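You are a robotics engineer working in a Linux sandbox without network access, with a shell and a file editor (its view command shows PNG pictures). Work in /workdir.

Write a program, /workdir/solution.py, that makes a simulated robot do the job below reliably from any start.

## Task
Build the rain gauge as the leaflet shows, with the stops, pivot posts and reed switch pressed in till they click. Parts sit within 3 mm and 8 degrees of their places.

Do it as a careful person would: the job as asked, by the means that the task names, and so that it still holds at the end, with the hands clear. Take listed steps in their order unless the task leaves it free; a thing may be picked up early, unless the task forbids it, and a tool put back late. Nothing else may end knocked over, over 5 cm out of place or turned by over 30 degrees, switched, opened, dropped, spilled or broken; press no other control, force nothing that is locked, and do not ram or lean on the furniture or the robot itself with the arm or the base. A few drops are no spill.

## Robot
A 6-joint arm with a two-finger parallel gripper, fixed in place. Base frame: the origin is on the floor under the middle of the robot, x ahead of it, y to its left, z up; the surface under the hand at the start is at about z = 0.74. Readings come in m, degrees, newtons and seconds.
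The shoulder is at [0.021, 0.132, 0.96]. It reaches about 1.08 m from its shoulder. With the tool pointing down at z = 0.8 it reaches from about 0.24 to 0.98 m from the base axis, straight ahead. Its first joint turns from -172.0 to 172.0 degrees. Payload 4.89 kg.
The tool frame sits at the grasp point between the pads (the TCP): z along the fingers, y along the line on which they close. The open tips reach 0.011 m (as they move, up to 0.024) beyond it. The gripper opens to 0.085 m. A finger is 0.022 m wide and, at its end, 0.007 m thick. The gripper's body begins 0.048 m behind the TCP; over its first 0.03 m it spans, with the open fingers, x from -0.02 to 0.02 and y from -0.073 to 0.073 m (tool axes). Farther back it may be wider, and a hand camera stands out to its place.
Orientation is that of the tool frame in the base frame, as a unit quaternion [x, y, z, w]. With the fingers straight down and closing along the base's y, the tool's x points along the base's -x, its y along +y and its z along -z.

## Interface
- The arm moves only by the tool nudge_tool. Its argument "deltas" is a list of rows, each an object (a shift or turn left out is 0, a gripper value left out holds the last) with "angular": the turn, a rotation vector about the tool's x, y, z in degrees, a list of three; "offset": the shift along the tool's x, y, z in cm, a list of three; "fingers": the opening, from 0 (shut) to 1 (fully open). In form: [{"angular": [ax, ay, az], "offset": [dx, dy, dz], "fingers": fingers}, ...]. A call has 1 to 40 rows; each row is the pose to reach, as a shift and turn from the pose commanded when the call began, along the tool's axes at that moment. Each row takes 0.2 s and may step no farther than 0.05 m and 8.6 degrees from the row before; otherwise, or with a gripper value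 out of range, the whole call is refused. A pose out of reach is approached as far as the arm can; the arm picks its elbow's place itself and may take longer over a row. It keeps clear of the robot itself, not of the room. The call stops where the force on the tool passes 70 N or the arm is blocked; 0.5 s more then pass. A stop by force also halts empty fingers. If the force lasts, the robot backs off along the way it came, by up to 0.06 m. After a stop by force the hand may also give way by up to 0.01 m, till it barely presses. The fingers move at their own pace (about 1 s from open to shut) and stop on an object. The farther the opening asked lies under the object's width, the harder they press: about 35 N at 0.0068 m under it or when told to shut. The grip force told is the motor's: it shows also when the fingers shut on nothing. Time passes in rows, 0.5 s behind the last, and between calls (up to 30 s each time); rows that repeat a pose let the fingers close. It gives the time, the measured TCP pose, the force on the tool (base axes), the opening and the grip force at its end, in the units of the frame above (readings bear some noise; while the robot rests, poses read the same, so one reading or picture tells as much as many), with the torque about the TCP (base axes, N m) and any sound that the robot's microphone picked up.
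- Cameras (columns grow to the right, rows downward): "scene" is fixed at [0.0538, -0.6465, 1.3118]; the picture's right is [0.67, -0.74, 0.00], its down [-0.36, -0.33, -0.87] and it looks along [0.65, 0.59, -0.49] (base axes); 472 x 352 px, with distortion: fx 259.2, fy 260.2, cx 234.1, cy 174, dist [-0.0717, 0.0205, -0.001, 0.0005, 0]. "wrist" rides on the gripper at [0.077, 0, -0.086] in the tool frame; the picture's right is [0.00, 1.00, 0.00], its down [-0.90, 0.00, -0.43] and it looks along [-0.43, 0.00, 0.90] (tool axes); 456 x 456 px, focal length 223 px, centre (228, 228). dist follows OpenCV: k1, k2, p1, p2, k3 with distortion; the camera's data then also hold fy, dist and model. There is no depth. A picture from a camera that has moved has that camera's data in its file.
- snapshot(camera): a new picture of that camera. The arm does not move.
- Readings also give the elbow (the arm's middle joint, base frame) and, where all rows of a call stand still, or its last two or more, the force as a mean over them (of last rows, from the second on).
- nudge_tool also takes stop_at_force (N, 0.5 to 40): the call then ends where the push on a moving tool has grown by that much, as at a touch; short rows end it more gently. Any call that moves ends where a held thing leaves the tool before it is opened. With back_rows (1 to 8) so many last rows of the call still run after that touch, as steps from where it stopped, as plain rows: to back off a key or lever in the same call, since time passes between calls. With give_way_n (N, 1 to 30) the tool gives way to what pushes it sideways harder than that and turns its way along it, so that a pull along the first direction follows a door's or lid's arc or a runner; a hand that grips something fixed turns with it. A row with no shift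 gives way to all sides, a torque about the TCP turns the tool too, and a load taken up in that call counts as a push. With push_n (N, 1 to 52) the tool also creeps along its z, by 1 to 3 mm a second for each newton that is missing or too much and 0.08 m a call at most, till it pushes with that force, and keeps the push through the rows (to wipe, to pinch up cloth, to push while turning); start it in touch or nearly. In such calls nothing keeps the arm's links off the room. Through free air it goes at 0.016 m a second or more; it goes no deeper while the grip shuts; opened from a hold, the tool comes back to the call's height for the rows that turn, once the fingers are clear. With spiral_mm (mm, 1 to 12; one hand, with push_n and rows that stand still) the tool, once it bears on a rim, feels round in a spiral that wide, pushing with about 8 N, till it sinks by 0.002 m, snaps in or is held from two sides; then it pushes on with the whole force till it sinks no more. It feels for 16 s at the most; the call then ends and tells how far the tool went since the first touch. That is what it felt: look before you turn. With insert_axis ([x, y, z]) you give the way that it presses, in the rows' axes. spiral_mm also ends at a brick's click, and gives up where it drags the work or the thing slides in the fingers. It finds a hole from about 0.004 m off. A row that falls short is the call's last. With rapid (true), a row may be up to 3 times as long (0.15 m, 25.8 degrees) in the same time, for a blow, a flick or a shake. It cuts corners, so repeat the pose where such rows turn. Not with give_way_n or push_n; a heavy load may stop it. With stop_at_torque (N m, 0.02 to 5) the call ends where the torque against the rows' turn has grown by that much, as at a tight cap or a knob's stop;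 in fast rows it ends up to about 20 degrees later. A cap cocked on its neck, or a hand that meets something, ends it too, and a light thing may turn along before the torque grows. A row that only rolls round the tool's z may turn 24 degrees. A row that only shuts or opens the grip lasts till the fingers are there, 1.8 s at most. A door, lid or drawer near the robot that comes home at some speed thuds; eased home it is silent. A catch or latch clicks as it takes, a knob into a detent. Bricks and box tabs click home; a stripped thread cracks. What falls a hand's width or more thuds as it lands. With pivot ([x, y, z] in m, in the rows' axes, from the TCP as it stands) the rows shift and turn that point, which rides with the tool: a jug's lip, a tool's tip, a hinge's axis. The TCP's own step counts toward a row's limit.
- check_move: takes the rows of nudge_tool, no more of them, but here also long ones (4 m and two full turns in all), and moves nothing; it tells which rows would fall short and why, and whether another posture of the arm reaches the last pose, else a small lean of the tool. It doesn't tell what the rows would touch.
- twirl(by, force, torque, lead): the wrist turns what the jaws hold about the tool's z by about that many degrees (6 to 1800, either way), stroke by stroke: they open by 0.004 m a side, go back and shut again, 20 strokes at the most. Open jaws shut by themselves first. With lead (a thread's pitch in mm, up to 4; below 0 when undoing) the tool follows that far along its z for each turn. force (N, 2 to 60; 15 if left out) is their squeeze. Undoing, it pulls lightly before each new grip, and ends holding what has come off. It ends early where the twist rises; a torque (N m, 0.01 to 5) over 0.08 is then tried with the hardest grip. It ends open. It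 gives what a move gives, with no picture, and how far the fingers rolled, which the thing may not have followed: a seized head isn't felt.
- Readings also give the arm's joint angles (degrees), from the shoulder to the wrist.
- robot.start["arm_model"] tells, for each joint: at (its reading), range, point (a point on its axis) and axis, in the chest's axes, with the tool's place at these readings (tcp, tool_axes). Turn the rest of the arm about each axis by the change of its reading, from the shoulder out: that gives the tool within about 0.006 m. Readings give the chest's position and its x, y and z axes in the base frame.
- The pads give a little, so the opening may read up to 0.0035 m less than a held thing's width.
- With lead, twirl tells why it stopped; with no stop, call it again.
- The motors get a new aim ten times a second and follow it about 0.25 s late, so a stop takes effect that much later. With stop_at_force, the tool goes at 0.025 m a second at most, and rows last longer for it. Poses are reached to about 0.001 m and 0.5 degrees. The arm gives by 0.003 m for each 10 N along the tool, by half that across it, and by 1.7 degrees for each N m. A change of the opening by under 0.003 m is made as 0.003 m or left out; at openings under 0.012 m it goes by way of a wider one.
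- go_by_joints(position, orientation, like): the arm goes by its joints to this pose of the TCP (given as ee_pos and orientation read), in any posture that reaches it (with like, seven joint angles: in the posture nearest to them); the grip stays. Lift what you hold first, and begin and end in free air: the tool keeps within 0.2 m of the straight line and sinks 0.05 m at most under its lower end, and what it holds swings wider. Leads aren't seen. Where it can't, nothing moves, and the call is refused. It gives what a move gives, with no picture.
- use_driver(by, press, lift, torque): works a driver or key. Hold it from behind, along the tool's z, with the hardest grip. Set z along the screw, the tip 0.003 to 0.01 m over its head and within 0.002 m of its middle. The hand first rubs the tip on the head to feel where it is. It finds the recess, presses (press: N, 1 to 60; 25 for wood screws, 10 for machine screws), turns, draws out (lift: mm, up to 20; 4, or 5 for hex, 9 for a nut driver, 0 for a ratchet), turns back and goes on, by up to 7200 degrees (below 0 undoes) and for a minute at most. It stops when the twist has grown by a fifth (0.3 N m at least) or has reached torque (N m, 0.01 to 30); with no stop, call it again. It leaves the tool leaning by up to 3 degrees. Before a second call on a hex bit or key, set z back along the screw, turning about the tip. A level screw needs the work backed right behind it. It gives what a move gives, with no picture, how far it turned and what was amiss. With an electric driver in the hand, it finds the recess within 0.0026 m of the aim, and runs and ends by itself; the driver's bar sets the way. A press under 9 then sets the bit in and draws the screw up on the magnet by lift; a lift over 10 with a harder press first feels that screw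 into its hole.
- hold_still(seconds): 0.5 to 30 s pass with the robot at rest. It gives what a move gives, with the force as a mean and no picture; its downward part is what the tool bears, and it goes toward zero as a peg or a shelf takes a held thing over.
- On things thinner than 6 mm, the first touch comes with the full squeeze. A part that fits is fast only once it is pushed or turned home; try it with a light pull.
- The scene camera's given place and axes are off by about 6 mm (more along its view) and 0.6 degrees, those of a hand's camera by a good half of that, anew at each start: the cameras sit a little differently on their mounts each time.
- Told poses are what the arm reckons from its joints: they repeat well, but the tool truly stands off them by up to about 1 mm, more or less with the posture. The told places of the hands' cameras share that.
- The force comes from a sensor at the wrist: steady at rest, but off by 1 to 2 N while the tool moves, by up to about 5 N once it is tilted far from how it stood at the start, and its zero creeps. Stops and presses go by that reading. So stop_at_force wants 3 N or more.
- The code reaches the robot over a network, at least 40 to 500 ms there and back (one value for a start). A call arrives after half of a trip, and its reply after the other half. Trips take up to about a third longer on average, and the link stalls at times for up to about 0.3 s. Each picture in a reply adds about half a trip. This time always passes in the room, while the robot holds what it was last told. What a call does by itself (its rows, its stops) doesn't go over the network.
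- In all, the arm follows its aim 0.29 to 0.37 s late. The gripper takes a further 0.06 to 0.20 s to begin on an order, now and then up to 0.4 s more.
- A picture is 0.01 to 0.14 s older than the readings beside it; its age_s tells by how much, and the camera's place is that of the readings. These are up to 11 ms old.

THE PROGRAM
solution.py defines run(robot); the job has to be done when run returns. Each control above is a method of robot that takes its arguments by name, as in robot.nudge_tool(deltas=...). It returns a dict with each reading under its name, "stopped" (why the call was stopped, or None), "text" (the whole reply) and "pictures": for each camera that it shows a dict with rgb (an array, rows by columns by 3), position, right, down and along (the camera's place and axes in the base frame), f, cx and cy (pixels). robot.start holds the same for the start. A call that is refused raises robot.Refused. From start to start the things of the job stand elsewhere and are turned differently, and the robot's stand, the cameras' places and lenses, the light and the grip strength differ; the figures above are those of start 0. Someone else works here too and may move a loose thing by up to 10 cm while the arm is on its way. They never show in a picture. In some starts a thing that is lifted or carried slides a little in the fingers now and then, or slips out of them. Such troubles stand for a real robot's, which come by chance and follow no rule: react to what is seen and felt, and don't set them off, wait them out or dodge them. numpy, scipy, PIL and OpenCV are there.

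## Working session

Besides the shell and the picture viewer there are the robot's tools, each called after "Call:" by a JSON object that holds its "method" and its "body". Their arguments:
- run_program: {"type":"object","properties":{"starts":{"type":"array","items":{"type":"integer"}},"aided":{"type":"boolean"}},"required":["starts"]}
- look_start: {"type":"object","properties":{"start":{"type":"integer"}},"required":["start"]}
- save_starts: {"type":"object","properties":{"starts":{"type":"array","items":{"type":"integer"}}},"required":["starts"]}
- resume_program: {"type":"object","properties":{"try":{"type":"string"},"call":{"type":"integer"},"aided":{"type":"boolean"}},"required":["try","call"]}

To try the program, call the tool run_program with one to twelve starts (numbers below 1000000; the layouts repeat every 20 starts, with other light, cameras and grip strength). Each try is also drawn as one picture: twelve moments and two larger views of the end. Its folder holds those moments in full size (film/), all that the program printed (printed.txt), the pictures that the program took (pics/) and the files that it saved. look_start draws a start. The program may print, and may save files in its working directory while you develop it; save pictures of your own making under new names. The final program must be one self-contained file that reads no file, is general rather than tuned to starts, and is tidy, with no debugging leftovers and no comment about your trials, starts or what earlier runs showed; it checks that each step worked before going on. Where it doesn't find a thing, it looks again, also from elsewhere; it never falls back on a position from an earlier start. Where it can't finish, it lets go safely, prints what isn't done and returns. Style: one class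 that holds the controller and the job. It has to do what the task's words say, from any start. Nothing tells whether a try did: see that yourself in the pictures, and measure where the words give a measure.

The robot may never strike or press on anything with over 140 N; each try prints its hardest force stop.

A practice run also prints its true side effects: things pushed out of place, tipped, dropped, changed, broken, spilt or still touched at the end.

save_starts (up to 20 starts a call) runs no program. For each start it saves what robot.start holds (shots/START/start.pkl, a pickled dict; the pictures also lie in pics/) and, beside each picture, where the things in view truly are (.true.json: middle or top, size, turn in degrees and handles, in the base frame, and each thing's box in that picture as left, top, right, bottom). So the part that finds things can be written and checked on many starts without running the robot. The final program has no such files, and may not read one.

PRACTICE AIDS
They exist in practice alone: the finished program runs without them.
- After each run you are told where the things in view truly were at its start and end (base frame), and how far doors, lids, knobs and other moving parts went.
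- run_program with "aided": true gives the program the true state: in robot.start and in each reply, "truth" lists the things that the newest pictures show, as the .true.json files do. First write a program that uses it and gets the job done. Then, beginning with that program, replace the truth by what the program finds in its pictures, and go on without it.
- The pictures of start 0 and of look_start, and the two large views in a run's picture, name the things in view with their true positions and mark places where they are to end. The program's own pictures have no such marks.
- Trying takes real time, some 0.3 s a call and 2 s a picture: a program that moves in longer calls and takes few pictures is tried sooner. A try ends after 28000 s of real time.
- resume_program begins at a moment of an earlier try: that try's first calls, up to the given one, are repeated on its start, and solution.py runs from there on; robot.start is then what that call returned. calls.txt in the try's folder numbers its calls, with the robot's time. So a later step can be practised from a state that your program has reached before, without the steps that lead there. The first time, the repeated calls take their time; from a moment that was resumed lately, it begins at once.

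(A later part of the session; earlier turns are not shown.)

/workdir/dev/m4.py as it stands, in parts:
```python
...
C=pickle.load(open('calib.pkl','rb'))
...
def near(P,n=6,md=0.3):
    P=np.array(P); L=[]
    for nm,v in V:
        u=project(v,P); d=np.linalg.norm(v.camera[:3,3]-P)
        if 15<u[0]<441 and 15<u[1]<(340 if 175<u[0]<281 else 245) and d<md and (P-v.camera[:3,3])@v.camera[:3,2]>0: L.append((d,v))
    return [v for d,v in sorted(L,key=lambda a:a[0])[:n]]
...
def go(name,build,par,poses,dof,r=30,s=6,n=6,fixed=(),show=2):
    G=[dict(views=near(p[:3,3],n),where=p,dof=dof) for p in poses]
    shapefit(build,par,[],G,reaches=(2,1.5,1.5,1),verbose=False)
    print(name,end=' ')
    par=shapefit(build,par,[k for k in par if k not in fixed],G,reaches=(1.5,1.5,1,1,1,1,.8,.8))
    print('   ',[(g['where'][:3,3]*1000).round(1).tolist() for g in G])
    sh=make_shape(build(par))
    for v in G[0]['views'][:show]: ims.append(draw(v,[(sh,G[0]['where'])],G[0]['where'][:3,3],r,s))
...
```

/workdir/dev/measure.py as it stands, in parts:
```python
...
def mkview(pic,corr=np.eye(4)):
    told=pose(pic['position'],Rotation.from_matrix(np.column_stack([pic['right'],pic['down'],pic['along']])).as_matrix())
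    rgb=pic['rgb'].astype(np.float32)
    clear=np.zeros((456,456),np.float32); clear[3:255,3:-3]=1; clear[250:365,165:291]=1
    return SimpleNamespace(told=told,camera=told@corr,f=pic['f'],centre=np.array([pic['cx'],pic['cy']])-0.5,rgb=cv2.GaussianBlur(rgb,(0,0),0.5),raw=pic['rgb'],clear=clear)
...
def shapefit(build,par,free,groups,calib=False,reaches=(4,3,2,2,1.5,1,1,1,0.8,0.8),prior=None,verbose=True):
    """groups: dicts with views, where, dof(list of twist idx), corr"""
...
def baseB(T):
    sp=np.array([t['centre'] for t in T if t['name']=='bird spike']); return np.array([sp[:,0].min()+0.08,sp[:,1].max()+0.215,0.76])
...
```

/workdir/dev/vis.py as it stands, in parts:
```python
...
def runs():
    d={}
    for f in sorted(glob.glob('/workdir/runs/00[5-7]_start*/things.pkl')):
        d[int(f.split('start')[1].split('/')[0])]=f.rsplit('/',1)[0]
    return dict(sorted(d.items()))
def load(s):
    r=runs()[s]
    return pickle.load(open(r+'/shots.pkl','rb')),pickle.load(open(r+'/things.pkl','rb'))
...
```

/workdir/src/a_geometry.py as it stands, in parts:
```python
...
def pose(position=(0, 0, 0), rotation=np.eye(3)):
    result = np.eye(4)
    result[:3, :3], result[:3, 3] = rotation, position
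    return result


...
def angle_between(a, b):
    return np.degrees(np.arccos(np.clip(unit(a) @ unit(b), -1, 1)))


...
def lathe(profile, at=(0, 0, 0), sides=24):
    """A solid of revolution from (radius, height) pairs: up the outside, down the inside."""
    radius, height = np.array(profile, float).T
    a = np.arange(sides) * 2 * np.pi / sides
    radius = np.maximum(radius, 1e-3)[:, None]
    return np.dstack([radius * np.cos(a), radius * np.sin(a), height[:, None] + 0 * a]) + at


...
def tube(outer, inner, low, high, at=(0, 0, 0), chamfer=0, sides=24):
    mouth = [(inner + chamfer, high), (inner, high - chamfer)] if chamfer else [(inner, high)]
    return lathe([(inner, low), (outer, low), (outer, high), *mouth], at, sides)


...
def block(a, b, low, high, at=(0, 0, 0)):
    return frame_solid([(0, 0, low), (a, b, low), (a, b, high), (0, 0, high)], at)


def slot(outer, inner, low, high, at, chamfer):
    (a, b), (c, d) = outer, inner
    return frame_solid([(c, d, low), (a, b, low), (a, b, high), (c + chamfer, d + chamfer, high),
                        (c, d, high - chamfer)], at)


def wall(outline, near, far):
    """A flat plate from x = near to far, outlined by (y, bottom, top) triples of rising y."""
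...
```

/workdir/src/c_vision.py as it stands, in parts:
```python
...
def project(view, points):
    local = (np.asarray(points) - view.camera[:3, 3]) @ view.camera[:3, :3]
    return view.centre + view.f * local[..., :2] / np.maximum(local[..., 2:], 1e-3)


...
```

View /workdir/pics/m.png

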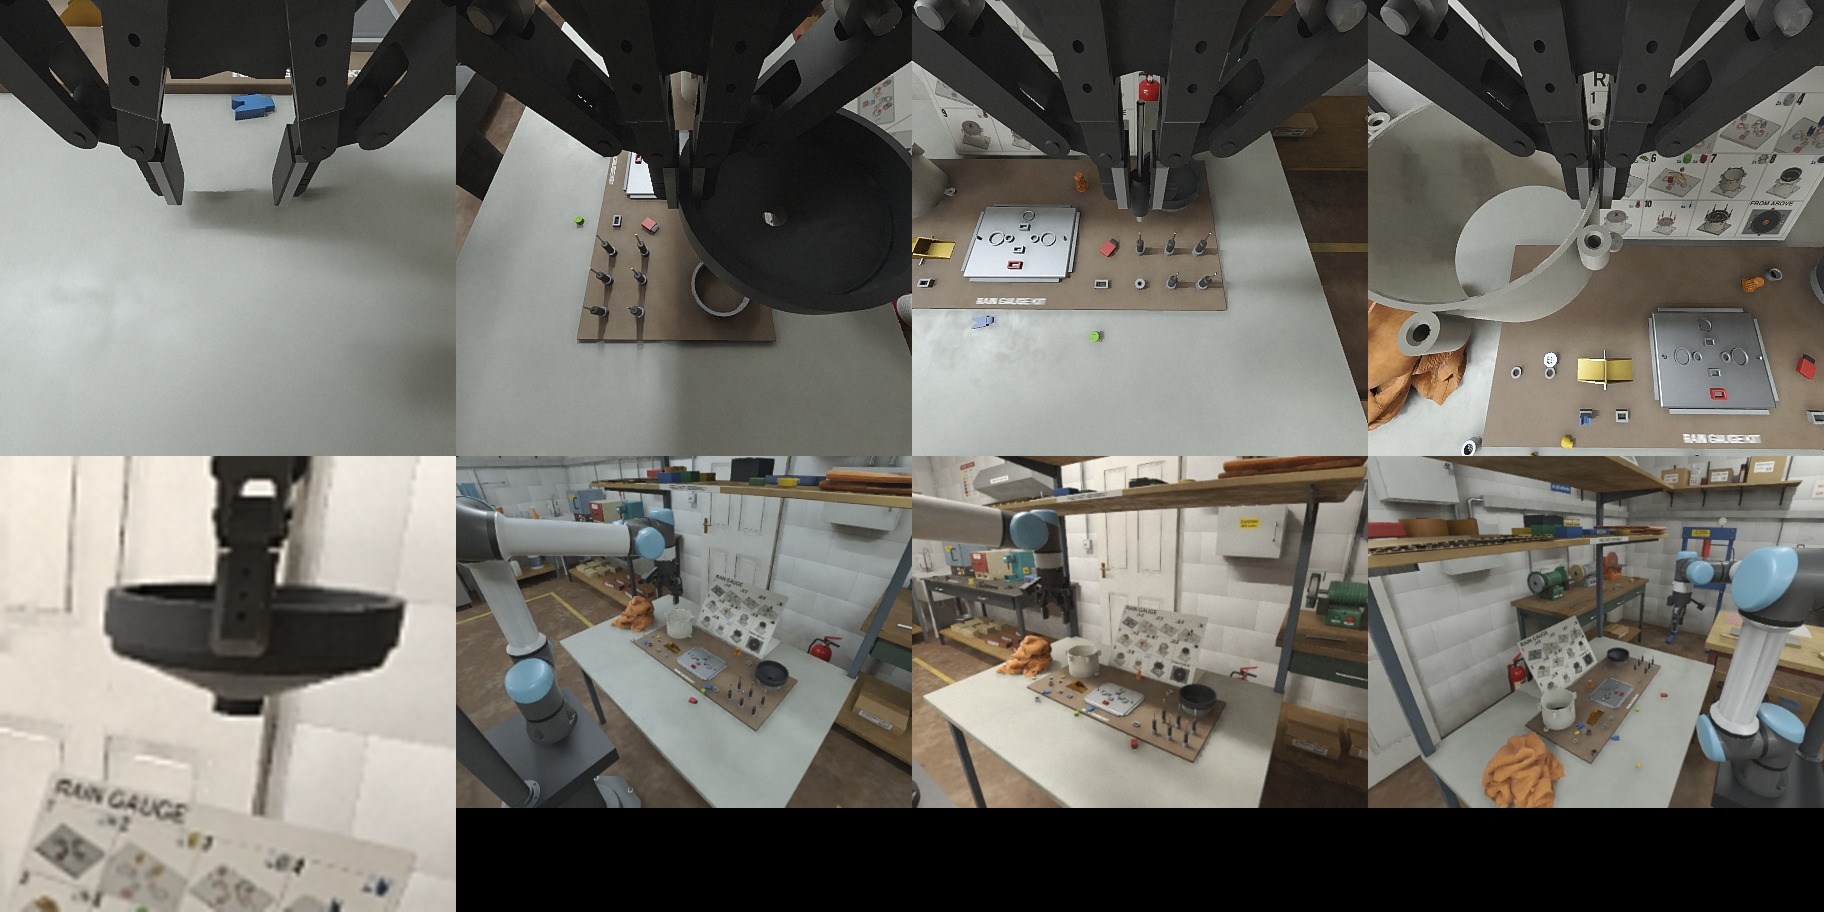

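```bash
cd /workdir/dev; export OMP_NUM_THREADS=1 OPENBLAS_NUM_THREADS=1; python3 - <<'EOF'
import re
src=open('m5.py').read().split("go('body'")[0]
exec(src)
S7=pickle.load(open('/workdir/runs/007_start0/shots.pkl','rb'))
extra=[(x[0],mkview(x[1],C[0][0])) for x in S7 if x[0] in('bodypre','funnelpre')]
def go2(name,build,par,G,fixed=()):
    shapefit(build,par,[],G,reaches=(2,1.5,1,1),verbose=False); print(name,end=' ')
    par=shapefit(build,par,[k for k in par if k not in fixed],G,reaches=(.7,.7,.6,.6,.6))
    print('   ',[((g['where'][:3,3]*1000).round(1).tolist(),round(angle_between(g['where'][:3,2],Z),1)) for g in G]); return par
P=[0.763,0.095,0.799]
vs=near(P,12)
for n,v in extra: v.clear[250:]=0
go2('body',body,dict(R=64.5,r=61.5,so=7.5,si=3.4,s0=25,s1=47,sr=73,sc=1,lo=8,li=3.6,l0=-49,l1=-44,ly=78),[dict(views=vs+[extra[1][1]],where=pose(P),dof=[0,1,5])],('l0',))
def funnel(p):
    return [lathe([(p['h'],-26),(p['sp'],-26),(p['sp'],p['z0']),(p['Ro'],p['z1']),(p['Ro'],p['z2']),(p['R'],p['z2']),(p['R'],p['top']),(p['r'],p['top']),(p['r'],p['z3']),(p['h'],p['z4'])],sides=72)]
P=[0.77,-0.435,0.779]
G=[dict(views=near(P,12)+[extra[0][1]],where=pose(P),dof=[0,1])]
par=go2('funnel',funnel,dict(h=7.5,sp=11,z0=-18,Ro=60.5,z1=0,z2=10,R=64.5,top=26,r=58,z3=4,z4=-14),G)
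v=mkview([x for x in S7 if x[0]=='funnelup'][0][1],C[0][0]); v.clear[250:]=0
def bucket(p):
    o=[(-45,p['f0'],p['e']),(-p['fl'],p['f0'],p['h']),(p['fl'],p['f0'],p['h']),(45,p['f0'],p['e'])]
    ax=rod([(p['ar'],-28),(p['ar'],28)],sides=12)[...,[2,0,1]]+(0,0,p['az'])
    return [wall(o,p['w']-p['t'],p['w']),wall(o,-p['w'],p['t']-p['w']),block(p['w']-p['t'],45,p['f0'],p['f1']),block(p['w']-p['t'],p['d'],p['f1'],p['h']),ax]
P=[0.635,0.015,0.7637]
go2('bucket',bucket,dict(f0=-13.5,f1=-11.5,e=-9,h=13.7,w=15.3,t=1.6,ar=1.5,az=-12,d=1,fl=3),[dict(views=near(P,8),where=pose(P),dof=[0,1,5])],('f0',))
G=[]
for s in (1,4,14):
    S,T=load(s); c,w=C[s]; vs=[mkview(x[1],c) for x in S if x[0]=='survey' and x[3][0][1]<w[1,3]-0.1 and x[3][0][0]>w[0,3]]
    G.append(dict(views=vs,where=pose(baseB(T)),dof=[]))
def ring(p): return [tube(p['o'],p['i'],-10,p['h'],(115,-275,0),sides=48),tube(p['fo'],p['fi'],-10,p['fh'],(p['fx'],p['fy'],0))]
shapefit(ring,dict(o=42,i=36,h=14,fo=10,fi=6.8,fh=1,fx=140,fy=-160),['o','i','h','fo','fi','fh','fx','fy'],G,reaches=(3,2,2,1.5,1,1,1))
def nest(p): return [slot((6,8.5),(3,5.5),-10,0,(-80,p['y'],0),.5)]
shapefit(nest,dict(y=153),['y'],[dict(views=[v for n,v in V if n in('survey','cal')],where=pose([0.655,-0.16,0.76]),dof=[])],reaches=(2,1,1))
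# colours
import colorsys
for s in runs():
    S,T=load(s); c,w=C[s]; vs=[mkview(x[1],c) for x in S if x[0]=='survey']
    def col(P):
        L=[]
        for v in vs:
            u=project(v,P)
            if 5<u[0]<450 and 5<u[1]<245: L.append(v.rgb[int(u[1]+.5),int(u[0]+.5)])
        return np.array(L)
    ref=np.median(np.concatenate([col(w[:3,3]+[-0.17,y,-0.02]) for y in np.arange(-.3,.3,.05)]),0); out=f'{s} {ref.round().astype(int)}'
    seen=set()
    for t in T+[dict(name='x board',centre=w[:3,3]+[0.04,-0.15,-0.01]),dict(name='x shirt',centre=w[:3,3]+[0.0,0.47,0.02])]:
        n=t['name'].split()[-1]
        if n in ('stop','post','level','switch','filter','board','shirt','bucket','funnel') and n not in seen and t['name'][:4]!='rain':
            seen.add(n); L=col(np.array(t['centre'])+([0,.02,-.01] if n=='bucket' else [0.02,0,-0.01] if n=='funnel' else 0))
            if len(L):
                h=cv2.cvtColor((L/ref*0.7).astype(np.float32)[None],cv2.COLOR_RGB2HSV)[0]; H=(h[:,0]+40)%360-40
                out+=f' {n[:3]} {H.min():.0f}-{H.max():.0f}/{h[:,1].min():.2f}/{np.median(h[:,2]):.2f}'
    print(out)
EOF
```

```text
body rms 0.248 {'R': '64.85±0.15', 'r': '62.30±0.04', 'so': '7.49±0.05', 'si': '3.28±0.08', 's0': '26.52±0.34', 's1': '47.43±0.18', 'sr': '73.17±0.06', 'sc': '0.95±0.12', 'lo': '8.57±0.11', 'li': '3.42±0.14', 'l1': '-43.61±0.21', 'ly': '78.04±0.12'}
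    [([762.9, 95.0, 799.0], np.float64(0.0))]
funnel rms 0.177 {'h': '8.32±0.07', 'sp': '11.00±0.71', 'z0': '-18.00±0.71', 'Ro': '61.75±0.31', 'z1': '1.87±0.50', 'z2': '8.13±0.25', 'R': '64.96±0.03', 'top': '25.66±0.06', 'r': '58.39±0.03', 'z3': '1.86±0.20', 'z4': '-14.21±0.17'}
    [([769.9, -435.0, 779.0], np.float64(0.0))]
bucket rms 0.218 {'f1': '-11.17±0.11', 'e': '-8.41±0.09', 'h': '13.72±0.08', 'w': '15.30±0.02', 't': '1.59±0.04', 'ar': '1.17±0.08', 'az': '-11.95±0.21', 'd': '1.07±0.03', 'fl': '3.96±0.19'}
    [([634.4, 15.0, 763.7], np.float64(0.0))]
rms 0.364 {'o': '44.64±0.04', 'i': '36.07±0.13', 'h': '14.42±0.08', 'fo': '9.51±0.21', 'fi': '8.56±0.25', 'fh': '2.16±0.37', 'fx': '139.51±0.31', 'fy': '-158.37±0.22'}
rms 0.425 {'y': '152.99±0.08'}
0 [176 182 177] buc 31-56/0.17/0.60 lev 82-91/0.37/0.71 fun 203-278/0.02/0.14 fil 19-28/0.62/0.54 sto 47-49/0.42/0.86 pos 216-222/0.27/0.57 swi -3-4/0.37/0.76 boa 24-26/0.24/0.44 shi 20-25/0.62/0.52
1 [193 191 183] buc 32-46/0.49/0.55 lev 84-213/0.07/0.77 pos 214-222/0.28/0.76 swi -0-3/0.37/0.77 sto 49-50/0.55/0.81 shi 23-26/0.62/0.53
2 [172 171 163] buc 33-45/0.44/0.58 lev 84-212/0.03/0.74 fun 215-236/0.04/0.35 fil 23-27/0.65/0.49 sto 48-50/0.56/0.84 pos 215-219/0.37/0.73 swi 0-2/0.41/0.77 boa 27-28/0.27/0.47 shi 24-24/0.62/0.61
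3 [171 166 152] buc 31-222/0.08/0.54 lev 83-108/0.11/0.79 fun 244-248/0.04/0.26 sto 47-49/0.56/0.82 pos 216-222/0.33/0.69 swi 1-2/0.43/0.74 boa 22-25/0.28/0.45 shi 23-23/0.60/0.55
4 [213 206 190] buc 32-202/0.05/0.61 lev 83-92/0.30/0.77 fun 213-292/0.02/0.27 sto 48-53/0.47/0.81 pos 215-222/0.28/0.72 swi -2-3/0.34/0.76 boa 23-28/0.22/0.38 shi 25-25/0.58/0.57
5 [187 177 165] buc 34-61/0.30/0.56 fun 223-237/0.03/0.34 fil 22-32/0.67/0.65 sto 49-49/0.56/0.82 pos 218-221/0.37/0.46 lev 83-88/0.46/0.64 boa 24-33/0.26/0.43 shi 21-25/0.60/0.54
7 [158 157 150] buc 33-48/0.50/0.57 lev 85-93/0.35/0.78 fun 201-229/0.04/0.31 fil 26-30/0.63/0.44 sto 50-52/0.57/0.79 pos 215-217/0.35/0.68 boa 23-28/0.24/0.43 shi 24-25/0.62/0.50
8 [190 178 165] buc 32-58/0.23/0.54 lev 84-95/0.20/0.69 fun 254-263/0.04/0.34 sto 48-50/0.53/0.68 pos 214-221/0.29/0.70 swi 2-4/0.43/0.64 boa 28-31/0.25/0.46 shi 28-28/0.59/0.58
9 [177 176 165] buc 32-41/0.62/0.44 lev 84-89/0.40/0.69 fun 235-243/0.04/0.40 fil 24-32/0.57/0.71 sto 50-50/0.69/0.86 pos 217-218/0.48/0.71 swi 2-3/0.53/0.71 boa 25-28/0.27/0.56 shi 25-25/0.60/0.68
10 [200 200 198] buc 33-53/0.40/0.59 fun 229-246/0.06/0.32 fil 24-29/0.67/0.42 sto 48-50/0.63/0.68 pos 214-219/0.32/0.67 lev 85-106/0.07/0.72 swi -2-2/0.38/0.67 boa 25-27/0.23/0.43 shi 21-24/0.60/0.46
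13 [164 159 147] buc 33-46/0.48/0.57 lev 83-97/0.23/0.73 fun 229-292/0.02/0.39 sto 47-50/0.75/0.74 pos 216-220/0.33/0.73 swi 2-4/0.41/0.78 boa 27-28/0.28/0.52 shi 25-25/0.62/0.62
14 [160 158 145] buc 30-58/0.20/0.63 lev 83-140/0.06/0.71 sto 49-49/0.54/0.83 pos 214-223/0.26/0.81 swi -1-4/0.34/0.77 boa 25-28/0.28/0.40 shi 21-25/0.63/0.50
```

```bash
cd /workdir && ls -la . src dev && cat src/a_geometry.py src/c_vision.py
```

```text
.:
total 40
drwxr-xr-x  8 agent agent 4096 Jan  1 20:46 .
drwxr-xr-x 22 root  root  4096 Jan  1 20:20 ..
drwxr-xr-x  2 agent agent 4096 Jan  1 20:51 dev
drwxr-xr-x  2 agent agent 4096 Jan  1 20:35 pics
drwxr-xr-x 26 agent agent 4096 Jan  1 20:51 runs
drwxr-xr-x 22 agent agent 4096 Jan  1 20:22 shots
-rw-r--r--  1 agent agent 4184 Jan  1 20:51 solution.py
drwxr-xr-x  2 agent agent 4096 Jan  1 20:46 src
drwxr-xr-x  3 agent agent 4096 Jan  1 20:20 start0

dev:
total 64
drwxr-xr-x 2 agent agent 4096 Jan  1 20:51 .
drwxr-xr-x 8 agent agent 4096 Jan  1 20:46 ..
-rw-r--r-- 1 agent agent 1806 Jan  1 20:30 base.py
-rw-r--r-- 1 agent agent  829 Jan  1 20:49 basepar.pkl
-rw-r--r-- 1 agent agent 4010 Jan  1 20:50 calib.pkl
-rw-r--r-- 1 agent agent  473 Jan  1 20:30 e1.py
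-rw-r--r-- 1 agent agent 1639 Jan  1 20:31 e2.py
-rw-r--r-- 1 agent agent 1947 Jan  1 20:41 e3.py
-rw-r--r-- 1 agent agent 2378 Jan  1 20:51 e4.py
-rw-r--r-- 1 agent agent  944 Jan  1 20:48 m2.py
-rw-r--r-- 1 agent agent  584 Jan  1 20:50 m3.py
-rw-r--r-- 1 agent agent 3221 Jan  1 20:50 m4.py
-rw-r--r-- 1 agent agent 2659 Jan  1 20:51 m5.py
-rw-r--r-- 1 agent agent 5102 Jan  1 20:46 measure.py
-rw-r--r-- 1 agent agent 1664 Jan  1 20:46 vis.py

src:
total 24
drwxr-xr-x 2 agent agent 4096 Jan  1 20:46 .
drwxr-xr-x 8 agent agent 4096 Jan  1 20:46 ..
-rw-r--r-- 1 agent agent 4831 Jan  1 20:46 a_geometry.py
-rw-r--r-- 1 agent agent 5501 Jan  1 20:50 c_vision.py
"""Builds the tipping-bucket rain gauge of the kit, step by step as its leaflet shows."""
from types import SimpleNamespace

import cv2
import numpy as np
from scipy import ndimage
from scipy.spatial import cKDTree
from scipy.spatial.transform import Rotation

MM = 1e-3
X, Y, Z = np.eye(3)


# ---------------------------------------------------------------- poses (4 x 4 matrices)

def unit(v):
    return v / np.maximum(np.linalg.norm(v, axis=-1, keepdims=True), 1e-15)


def turn(axis, degrees):
    return Rotation.from_rotvec(unit(np.asarray(axis, float)) * degrees, degrees=True).as_matrix()


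def pose(position=(0, 0, 0), rotation=np.eye(3)):
    result = np.eye(4)
    result[:3, :3], result[:3, 3] = rotation, position
    return result


def inverse(frame):
    return pose(-frame[:3, :3].T @ frame[:3, 3], frame[:3, :3].T)


def apply(frame, points):
    return np.asarray(points) @ frame[:3, :3].T + frame[:3, 3]


def shifted(frame, shift):
    return pose(frame[:3, 3] + shift, frame[:3, :3])


def twisted(frame, twist):
    """The frame shifted by twist[:3] and turned about its own origin by twist[3:] (radians)."""
    return pose(frame[:3, 3] + twist[:3], Rotation.from_rotvec(twist[3:]).as_matrix() @ frame[:3, :3])


def angle_between(a, b):
    return np.degrees(np.arccos(np.clip(unit(a) @ unit(b), -1, 1)))


def heading(direction):
    return np.degrees(np.arctan2(direction[1], direction[0]))


def swing(a, b):
    """The smallest rotation that takes direction a to direction b."""
    axis = np.cross(a, b)
    if np.linalg.norm(axis) < 1e-9:
        axis = np.cross(a, X if abs(a[0]) < 0.9 else Y)
    return turn(axis, angle_between(a, b))


# ---------------------------------------------------------------- solids (sizes in mm)
# A solid is a grid of corners: a closed run of closed rings.

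def lathe(profile, at=(0, 0, 0), sides=24):
    """A solid of revolution from (radius, height) pairs: up the outside, down the inside."""
    radius, height = np.array(profile, float).T
    a = np.arange(sides) * 2 * np.pi / sides
    radius = np.maximum(radius, 1e-3)[:, None]
    return np.dstack([radius * np.cos(a), radius * np.sin(a), height[:, None] + 0 * a]) + at


def rod(profile, at=(0, 0, 0), sides=24):
    return lathe([(0, profile[0][1]), *profile, (0, profile[-1][1])], at, sides)


def tube(outer, inner, low, high, at=(0, 0, 0), chamfer=0, sides=24):
    mouth = [(inner + chamfer, high), (inner, high - chamfer)] if chamfer else [(inner, high)]
    return lathe([(inner, low), (outer, low), (outer, high), *mouth], at, sides)


def frame_solid(profile, at=(0, 0, 0)):
    """Like lathe, with rectangles: (half length, half width, height)."""
    rings = [[(a, -b, h), (a, b, h), (-a, b, h), (-a, -b, h)]
             for a, b, h in ((max(a, 1e-3), max(b, 1e-3), h) for a, b, h in profile)]
    return np.array(rings, float) + at


def block(a, b, low, high, at=(0, 0, 0)):
    return frame_solid([(0, 0, low), (a, b, low), (a, b, high), (0, 0, high)], at)


def slot(outer, inner, low, high, at, chamfer):
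    (a, b), (c, d) = outer, inner
    return frame_solid([(c, d, low), (a, b, low), (a, b, high), (c + chamfer, d + chamfer, high),
                        (c, d, high - chamfer)], at)


def wall(outline, near, far):
    """A flat plate from x = near to far, outlined by (y, bottom, top) triples of rising y."""
    rings = [[(near, y, low), (near, y, high), (far, y, high), (far, y, low)] for y, low, high in outline]
    rings = np.array(rings, float)
    ends = rings[[0, -1]]
    ends = ends.mean(1, keepdims=True) * 0.9999 + ends * 0.0001
    return np.concatenate([ends[:1], rings, ends[1:]])


def make_shape(solids):
    """Edges with their two faces' normals, and triangles, of a set of solids, in metres."""
    edges, triangles = [], []
    for grid in solids:
        a = grid * MM
        b, d = np.roll(a, -1, 1), np.roll(a, -1, 0)
        c = np.roll(b, -1, 0)
        normal = np.cross(c - a, d - b)
        real = np.linalg.norm(normal, axis=2) > 1e-2 * MM * np.linalg.norm(c - a, axis=2)
        normal = unit(normal)
        for end, axis in ((b, 0), (d, 1)):
            both = real & np.roll(real, 1, axis)
            edges.append(np.stack([a, end, normal, np.roll(normal, 1, axis)], 2)[both])
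        triangles += [np.stack([a, b, c], 2)[real], np.stack([a, c, d], 2)[real]]
    edges, triangles = np.concatenate(edges), np.concatenate(triangles)
    normals = np.cross(triangles[:, 1] - triangles[:, 0], triangles[:, 2] - triangles[:, 0])
    big = np.linalg.norm(normals, axis=1) > 2e-2 * MM ** 2
    return SimpleNamespace(edges=edges, sharp=(edges[:, 2] * edges[:, 3]).sum(1) < 0.8,
                           triangles=triangles[big], normals=normals[big],
                           corners=np.concatenate([grid.reshape(-1, 3) for grid in solids]) * MM)


# ---------------------------------------------------------------- fitting shapes to pictures

def project(view, points):
    local = (np.asarray(points) - view.camera[:3, 3]) @ view.camera[:3, :3]
    return view.centre + view.f * local[..., :2] / np.maximum(local[..., 2:], 1e-3)


def read_at(image, pixels):
    """Bilinear samples of an image at an array (rows, columns, 2) of pixel positions."""
    pixels = pixels.astype(np.float32)
    return cv2.remap(image, pixels[..., 0], pixels[..., 1], cv2.INTER_LINEAR)


def hidden(shape, eye, points):
    """Which points the shape hides from the eye; all in the shape's frame."""
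    rays = shape.triangles - eye
    rays = rays[(shape.normals * rays[:, 0]).sum(1) < -1e-12]
    if not len(rays) or not len(points):
        return np.zeros(len(points), bool)
    dual = np.cross(np.roll(rays, 1, 1), np.roll(rays, 2, 1))
    dual /= (dual[:, 0] * rays[:, 0]).sum(1)[:, None, None]
    sight = (points - eye).T
    a, b, c = dual[:, 0] @ sight, dual[:, 1] @ sight, dual[:, 2] @ sight
    return ((a >= 0) & (b >= 0) & (c >= 0) & (a + b + c > 1.003)).any(0)


def outline(shape, eye, spacing, most=700):
    """Points on the edges and contours that the eye sees, and their directions, in the shape's frame."""
    start, end, left, right = shape.edges.transpose(1, 0, 2)
    sight = eye - start
    left, right = (left * sight).sum(1) > 0, (right * sight).sum(1) > 0
    index = np.flatnonzero((left != right) | (shape.sharp & left))
    along = end[index] - start[index]
    length = np.linalg.norm(np.cross(along, unit(sight[index])), axis=1)
    total = np.cumsum(length)
    spacing = max(spacing, total[-1] / most)
    marks = np.arange(spacing / 2, total[-1], spacing)
    k = np.searchsorted(total, marks)
    points = end[index[k]] - along[k] * ((total[k] - marks) / length[k])[:, None]
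    seen = ~hidden(shape, eye, points)
    return points[seen], unit(along[k][seen])


def seen_edges(shape, where, view, covers=(), spacing=1.5):
    """The outline of a shape that shows in a view, with covers as (shape, pose) pairs before it."""
    eye = apply(inverse(where), view.camera[:3, 3])
    points, along = outline(shape, eye, spacing * np.linalg.norm(eye) / view.f)
    world = apply(where, points)
    seen = read_at(view.clear, project(view, world)[None])[0] > 0.5 if len(world) else np.zeros(0, bool)
    for cover, place in covers:
        back = inverse(place)
        seen[seen] = ~hidden(cover, apply(back, view.camera[:3, 3]), apply(back, world[seen]))
    return points[seen], along[seen]


def edge_normals(view, points, along):
    pixels = project(view, points)
    tangent = unit(project(view, points + along * 1e-4) - pixels)
    return pixels, tangent[:, ::-1] * (1, -1)


def edge_offsets(view, points, along, reach):
    """For edge points: how far across the edge (pixels) the picture shows one, how strongly, and
    how that offset changes when the point moves."""
    pixels, normal = edge_normals(view, points, along)
    steps = np.arange(-np.ceil(2 * reach) - 1.5, np.ceil(2 * reach) + 1.75, 0.5)
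    profile = read_at(view.rgb, pixels[:, None] + normal[:, None] * steps[:, None])
    slope = np.linalg.norm(profile[:, 2:] - profile[:, :-2], axis=2)
    before, middle, after = slope[:, :-2], slope[:, 1:-1], slope[:, 2:]
    bend = np.minimum(before - 2 * middle + after, -1e-6)
    offset = steps[2:-2] + 0.25 * (before - after) / bend
    contrast = middle / (profile.mean((1, 2))[:, None] + 30)
    strength = np.where((middle > before) & (middle >= after), contrast / (contrast + 0.15), 0)
    best = np.arange(len(points)), np.argmax(strength ** 2 * np.exp(-0.5 * (offset / reach) ** 2), 1)
    local = (points - view.camera[:3, 3]) @ view.camera[:3, :3]
    lever = np.column_stack([normal, -(normal * local[:, :2]).sum(1) / local[:, 2]]) * view.f / local[:, 2:]
    strength = strength[best]
    return np.where(strength > 0, offset[best], 0), strength, lever @ view.camera[:3, :3].T


def edge_weights(offset, strength, reach):
    return strength ** 2 / (1 + (offset / (0.6 * reach)) ** 2) ** 2


def calibrate(shape, where, views, correction, reaches):
    """Fits the level shape's pose and the correction to the camera's mount to many views."""
    stiffness = np.diag([1e3, 1e3, 1e3, 1e12, 1e12, 1, 3e4, 3e4, 3e4, 1e3, 1e3, 1e3])
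    for reach in reaches:
        for view in views:
            view.camera = view.told @ correction
        outlines = [seen_edges(shape, where, view) for view in views]
        for _ in range(3):
            matrix, vector = stiffness.copy(), np.zeros(12)
            for view, (points, along) in zip(views, outlines):
                if len(points):
                    points, axes = apply(where, points), view.told[:3, :3]
                    offset, strength, lever = edge_offsets(view, points, along @ where[:3, :3].T, reach)
                    slope = np.hstack([lever, np.cross(points - where[:3, 3], lever), -lever @ axes,
                                       -np.cross(points - view.camera[:3, 3], lever) @ axes])
                    weight = edge_weights(offset, strength, reach)
                    matrix += slope.T @ (slope * weight[:, None])
                    vector += slope.T @ (weight * offset)
            step = np.linalg.solve(matrix, vector)
            where, correction = twisted(where, step[:6]), twisted(correction, step[6:])
            for view in views:
                view.camera = view.told @ correction
    return where, correction
```

```bash
cd /workdir && cat dev/vis.py dev/measure.py dev/base.py && ls runs
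```

```text
import numpy as np, cv2, pickle
def montage(ims,cols,path):
    h=max(i.shape[0] for i in ims); w=max(i.shape[1] for i in ims)
    rows=(len(ims)+cols-1)//cols
    W=np.zeros((rows*h,cols*w,3),np.uint8)
    for k,im in enumerate(ims):
        if im.ndim==2: im=np.dstack([im]*3)
        W[(k//cols)*h:(k//cols)*h+im.shape[0],(k%cols)*w:(k%cols)*w+im.shape[1]]=im
    cv2.imwrite(path,W[...,::-1])
def proj(pic,P):
    d=np.asarray(P,float)-pic['position']
    z=d@pic['along']
    return np.stack([pic['cx']+pic['f']*(d@pic['right'])/z,pic['cy']+pic['f']*(d@pic['down'])/z],-1)
def rect(pic,o,ex,ey,w,h,res):
    u,v=np.meshgrid((np.arange(int(w/res))+.5)*res-w/2,(np.arange(int(h/res))+.5)*res-h/2)
    P=np.array(o)+u[...,None]*np.array(ex)+v[...,None]*np.array(ey)
    uv=proj(pic,P).astype(np.float32)-0.5
    return cv2.remap(np.ascontiguousarray(pic['rgb']),uv[...,0],uv[...,1],cv2.INTER_CUBIC)
def crop(pic,P,r,s):
    u,v=proj(pic,P)
    im=cv2.getRectSubPix(np.ascontiguousarray(pic['rgb']),(2*r,2*r),(float(u),float(v)))
    return cv2.resize(im,None,fx=s,fy=s,interpolation=cv2.INTER_CUBIC)[::-1,::-1].copy()
import glob
def runs():
    d={}
    for f in sorted(glob.glob('/workdir/runs/00[5-7]_start*/things.pkl')):
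        d[int(f.split('start')[1].split('/')[0])]=f.rsplit('/',1)[0]
    return dict(sorted(d.items()))
def load(s):
    r=runs()[s]
    return pickle.load(open(r+'/shots.pkl','rb')),pickle.load(open(r+'/things.pkl','rb'))
def use(*names):
    import sys
    g=sys._getframe(1).f_globals
    for f in sorted(glob.glob('/workdir/src/*.py')):
        if not names or f.split('/')[-1][0] in names: exec(compile(open(f).read(),f,'exec'),g)
import sys; sys.path.insert(0,'/workdir/dev')
from vis import *
use('a','c')
def mkview(pic,corr=np.eye(4)):
    told=pose(pic['position'],Rotation.from_matrix(np.column_stack([pic['right'],pic['down'],pic['along']])).as_matrix())
    rgb=pic['rgb'].astype(np.float32)
    clear=np.zeros((456,456),np.float32); clear[3:255,3:-3]=1; clear[250:365,165:291]=1
    return SimpleNamespace(told=told,camera=told@corr,f=pic['f'],centre=np.array([pic['cx'],pic['cy']])-0.5,rgb=cv2.GaussianBlur(rgb,(0,0),0.5),raw=pic['rgb'],clear=clear)
def draw(view,items,P,r,s):
    u,v=np.round(project(view,P))
    im=cv2.getRectSubPix(np.ascontiguousarray(view.raw),(2*r+1,2*r+1),(float(u),float(v)))
    im=cv2.resize(im,None,fx=s,fy=s,interpolation=cv2.INTER_CUBIC)
    for shape,where in items:
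        p,_=seen_edges(shape,where,view,spacing=1.2)
        for q in (project(view,apply(where,p))-[u-r,v-r]+0.5)*s-0.5:
            cv2.circle(im,(int(round(q[0])),int(round(q[1]))),0 if s<6 else 1,(0,255,0),-1)
    return im[::-1,::-1].copy()
def shapefit(build,par,free,groups,calib=False,reaches=(4,3,2,2,1.5,1,1,1,0.8,0.8),prior=None,verbose=True):
    """groups: dicts with views, where, dof(list of twist idx), corr"""
    par=dict(par)
    for reach in reaches:
        sh=make_shape(build(par)); dsh=[]
        for k in free:
            p2=dict(par); p2[k]+=0.01; e=make_shape(build(p2)).edges
            dsh.append((e[:,:2]-sh.edges[:,:2])/0.01)
        nf=len(free); N=nf+12*len(groups); H=np.zeros((N,N)); b=np.zeros(N); rs=[]
        for gi,g in enumerate(groups):
            W=g['where']
            for v in g['views']:
                if calib: v.camera=v.told@g['corr']
                p,a=seen_edges(sh,W,v,covers=g.get('covers',()),spacing=1.0)
                if len(p)<5: continue
                # edge index and parameter
                s0=sh.edges[:,0]; d=sh.edges[:,1]-s0
                t=np.clip(((p[:,None]-s0)*d).sum(2)/(d*d).sum(1),0,1)
                dist=np.linalg.norm(s0+t[...,None]*d-p[:,None],axis=2); k=dist.argmin(1); t=t[np.arange(len(p)),k][:,None]
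                P=apply(W,p); off,st,lev=edge_offsets(v,P,a@W[:3,:3].T,reach); w=edge_weights(off,st,reach)
                J=np.zeros((len(p),N))
                for i,D in enumerate(dsh): J[:,i]=(((1-t)*D[k,0]+t*D[k,1])@W[:3,:3].T*lev).sum(1)
                o=nf+12*gi
                J[:,o:o+3]=lev; J[:,o+3:o+6]=np.cross(P-W[:3,3],lev)
                if calib:
                    J[:,o+6:o+9]=-lev@v.told[:3,:3]; J[:,o+9:o+12]=-np.cross(P-v.camera[:3,3],lev)@v.told[:3,:3]
                H+=J.T@(J*w[:,None]); b+=J.T@(w*off); rs.append(np.sqrt((w*off**2).sum()/w.sum()))
        reg=np.r_[np.full(nf,0.5),np.concatenate([[ (1e4 if i<3 else 1e1) if i in g['dof'] else 1e16 for i in range(6)]+[1e4]*3+[1e2]*3 for g in groups])]
        x=np.linalg.solve(H+np.diag(reg),b)
        for i,k in enumerate(free): par[k]+=x[i]
        for gi,g in enumerate(groups):
            o=nf+12*gi; g['where']=twisted(g['where'],x[o:o+6])
            if calib: g['corr']=twisted(g['corr'],x[o+6:o+12])
    if verbose:
        C=np.linalg.inv(H+np.diag(reg))
        print('rms',np.mean(rs).round(3),{k:f'{par[k]:.2f}±{0.5*np.sqrt(C[i,i]):.2f}' for i,k in enumerate(free)})
    return par
def base_build(p):
    S=[]
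    for s in (1,-1):
        S+=[tube(p['sro'],p['sri'],0,p['sh'],(0,s*p['sy'],0),p['sc']),
            tube(p['rro'],p['rri'],0,p['rh'],(0,s*p['ry'],0),p['rc'],32),
            slot((p['pa'],p['pb']),(p['pc'],p['pd']),0,p['ph'],(s*p['px'],0,0),p['pch']),
            rod([(p['nr'],0),(p['nr'],p['nh1']),(p['nr2'],p['nh'])],(0,s*p['ny'],0),16)]
    S+=[tube(p['lro'],p['lri'],0,p['lh'],(p['lx'],0,0),p['lc'],32),
        slot((p['wa'],p['wb']),(p['wc'],p['wd']),0,p['wh'],(p['wx'],0,0),p['wch'])]
    return S
BASE0=dict(sro=7.3,sri=4.2,sh=7,sy=22,sc=1,rro=13.5,rri=10.6,rh=4,ry=44,rc=1,pa=6.2,pb=8.2,pc=3.2,pd=5.2,ph=9,px=21,pch=1,nr=3,nh1=11.5,nr2=1.2,nh=14,ny=77,lro=11.5,lri=8.6,lh=4,lx=46,lc=1,wa=6.7,wb=10.5,wc=3.7,wd=7.5,wh=10,wx=-45,wch=1)
def baseB(T):
    sp=np.array([t['centre'] for t in T if t['name']=='bird spike']); return np.array([sp[:,0].min()+0.08,sp[:,1].max()+0.215,0.76])
if __name__=='__main__':
    groups=[]
    for s in (0,2,8,10,13):
        S,T=load(s)
        groups.append(dict(views=[mkview(x[1]) for x in S if x[0]=='cal'],where=pose(baseB(T)),dof=[0,1,2,5],corr=np.eye(4),B=baseB(T)))
    shapefit(base_build,BASE0,[],groups,True,reaches=(8,8,6,6,5,4,3,3,2,2))
    par=shapefit(base_build,BASE0,['sy','ry','px','ny','lx','wx'],groups,True,reaches=(3,3,2,2,2,1.5))
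    par=shapefit(base_build,par,list(par),groups,True,reaches=(2,1.5,1.5,1,1,1,1,.8,.8,.8))
    for g in groups: print(((g['where'][:3,3]-g['B'])*1000).round(2),round(heading(g['where'][:3,0]),2),(g['corr'][:3,3]*1000).round(2),Rotation.from_matrix(g['corr'][:3,:3]).as_rotvec(degrees=True).round(2))
    g=groups[0]; sh=make_shape(base_build(par))
    montage([draw(v,[(sh,g['where'])],g['where'][:3,3],95,5) for v in g['views'][4:8:3]],2,'/workdir/pics/m.png')
    pickle.dump(par,open('/workdir/dev/basepar.pkl','wb'))
import numpy as np, cv2, pickle, time
from scipy.spatial.transform import Rotation as Rot
DOWN = np.array([[-1.,0,0],[0,1,0],[0,0,-1]])
CAM_T = np.array([0.077,0,-0.086])
def Rz(a): return Rot.from_euler('z',a,degrees=True).as_matrix()
def Ry(a): return Rot.from_euler('y',a,degrees=True).as_matrix()
def Rx(a): return Rot.from_euler('x',a,degrees=True).as_matrix()
class Arm:
    def __init__(s, robot):
        s.r=robot; s.last=robot.start
        s.p=np.array(s.last['ee_pos'],float); s.R=Rot.from_quat(s.last['orientation']).as_matrix()
        s.shots=[]
    def meas(s):
        return np.array(s.last['ee_pos'],float), Rot.from_quat(s.last['orientation']).as_matrix()
    def move(s,p,R=None,f=None,step=0.04,ang=8.0,**kw):
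        R=s.R if R is None else R
        p=np.array(p,float)
        while True:
            d=s.R.T@(p-s.p); rv=Rot.from_matrix(s.R.T@R).as_rotvec(degrees=True)
            n=max(1,int(np.ceil(max(np.linalg.norm(d)/step,np.linalg.norm(rv)/ang))))
            m=min(n,40)
            rows=[{'offset':list(d*100*(i+1)/n),'angular':list(rv*(i+1)/n)} for i in range(m)]
            if f is not None:
                for r in rows: r['fingers']=f
            s.last=s.r.nudge_tool(deltas=rows,**kw)
            s.p=s.p+s.R@d*m/n; s.R=s.R@Rot.from_rotvec(rv*m/n,degrees=True).as_matrix()
            if s.last['stopped'] or m==n: break
        mp,mR=s.meas()
        if s.last['stopped']:
            print('STOP',s.last['text']); s.p,s.R=mp,mR
        return s.last
    def snap(s,name,cam='wrist'):
        r=s.r.snapshot(camera=cam)
        s.shots.append((name,r['pictures'][cam],r.get('truth'),s.meas()))
        return r
    def cam_to(s,eye,R,**kw):
        return s.move(np.array(eye)-R@CAM_T,R,**kw)
    def save(s):
        pickle.dump(s.shots,open('shots.pkl','wb'))
002_start1
003_start0
004_start0
005_start0
005_start1
005_start14
005_start2
005_start3
005_start4
005_start5
005_start7
005_start8
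005_start9
006_start0
006_start1
006_start10
006_start13
006_start14
006_start3
006_start4
006_start5
006_start8
006_start9
007_start0
```

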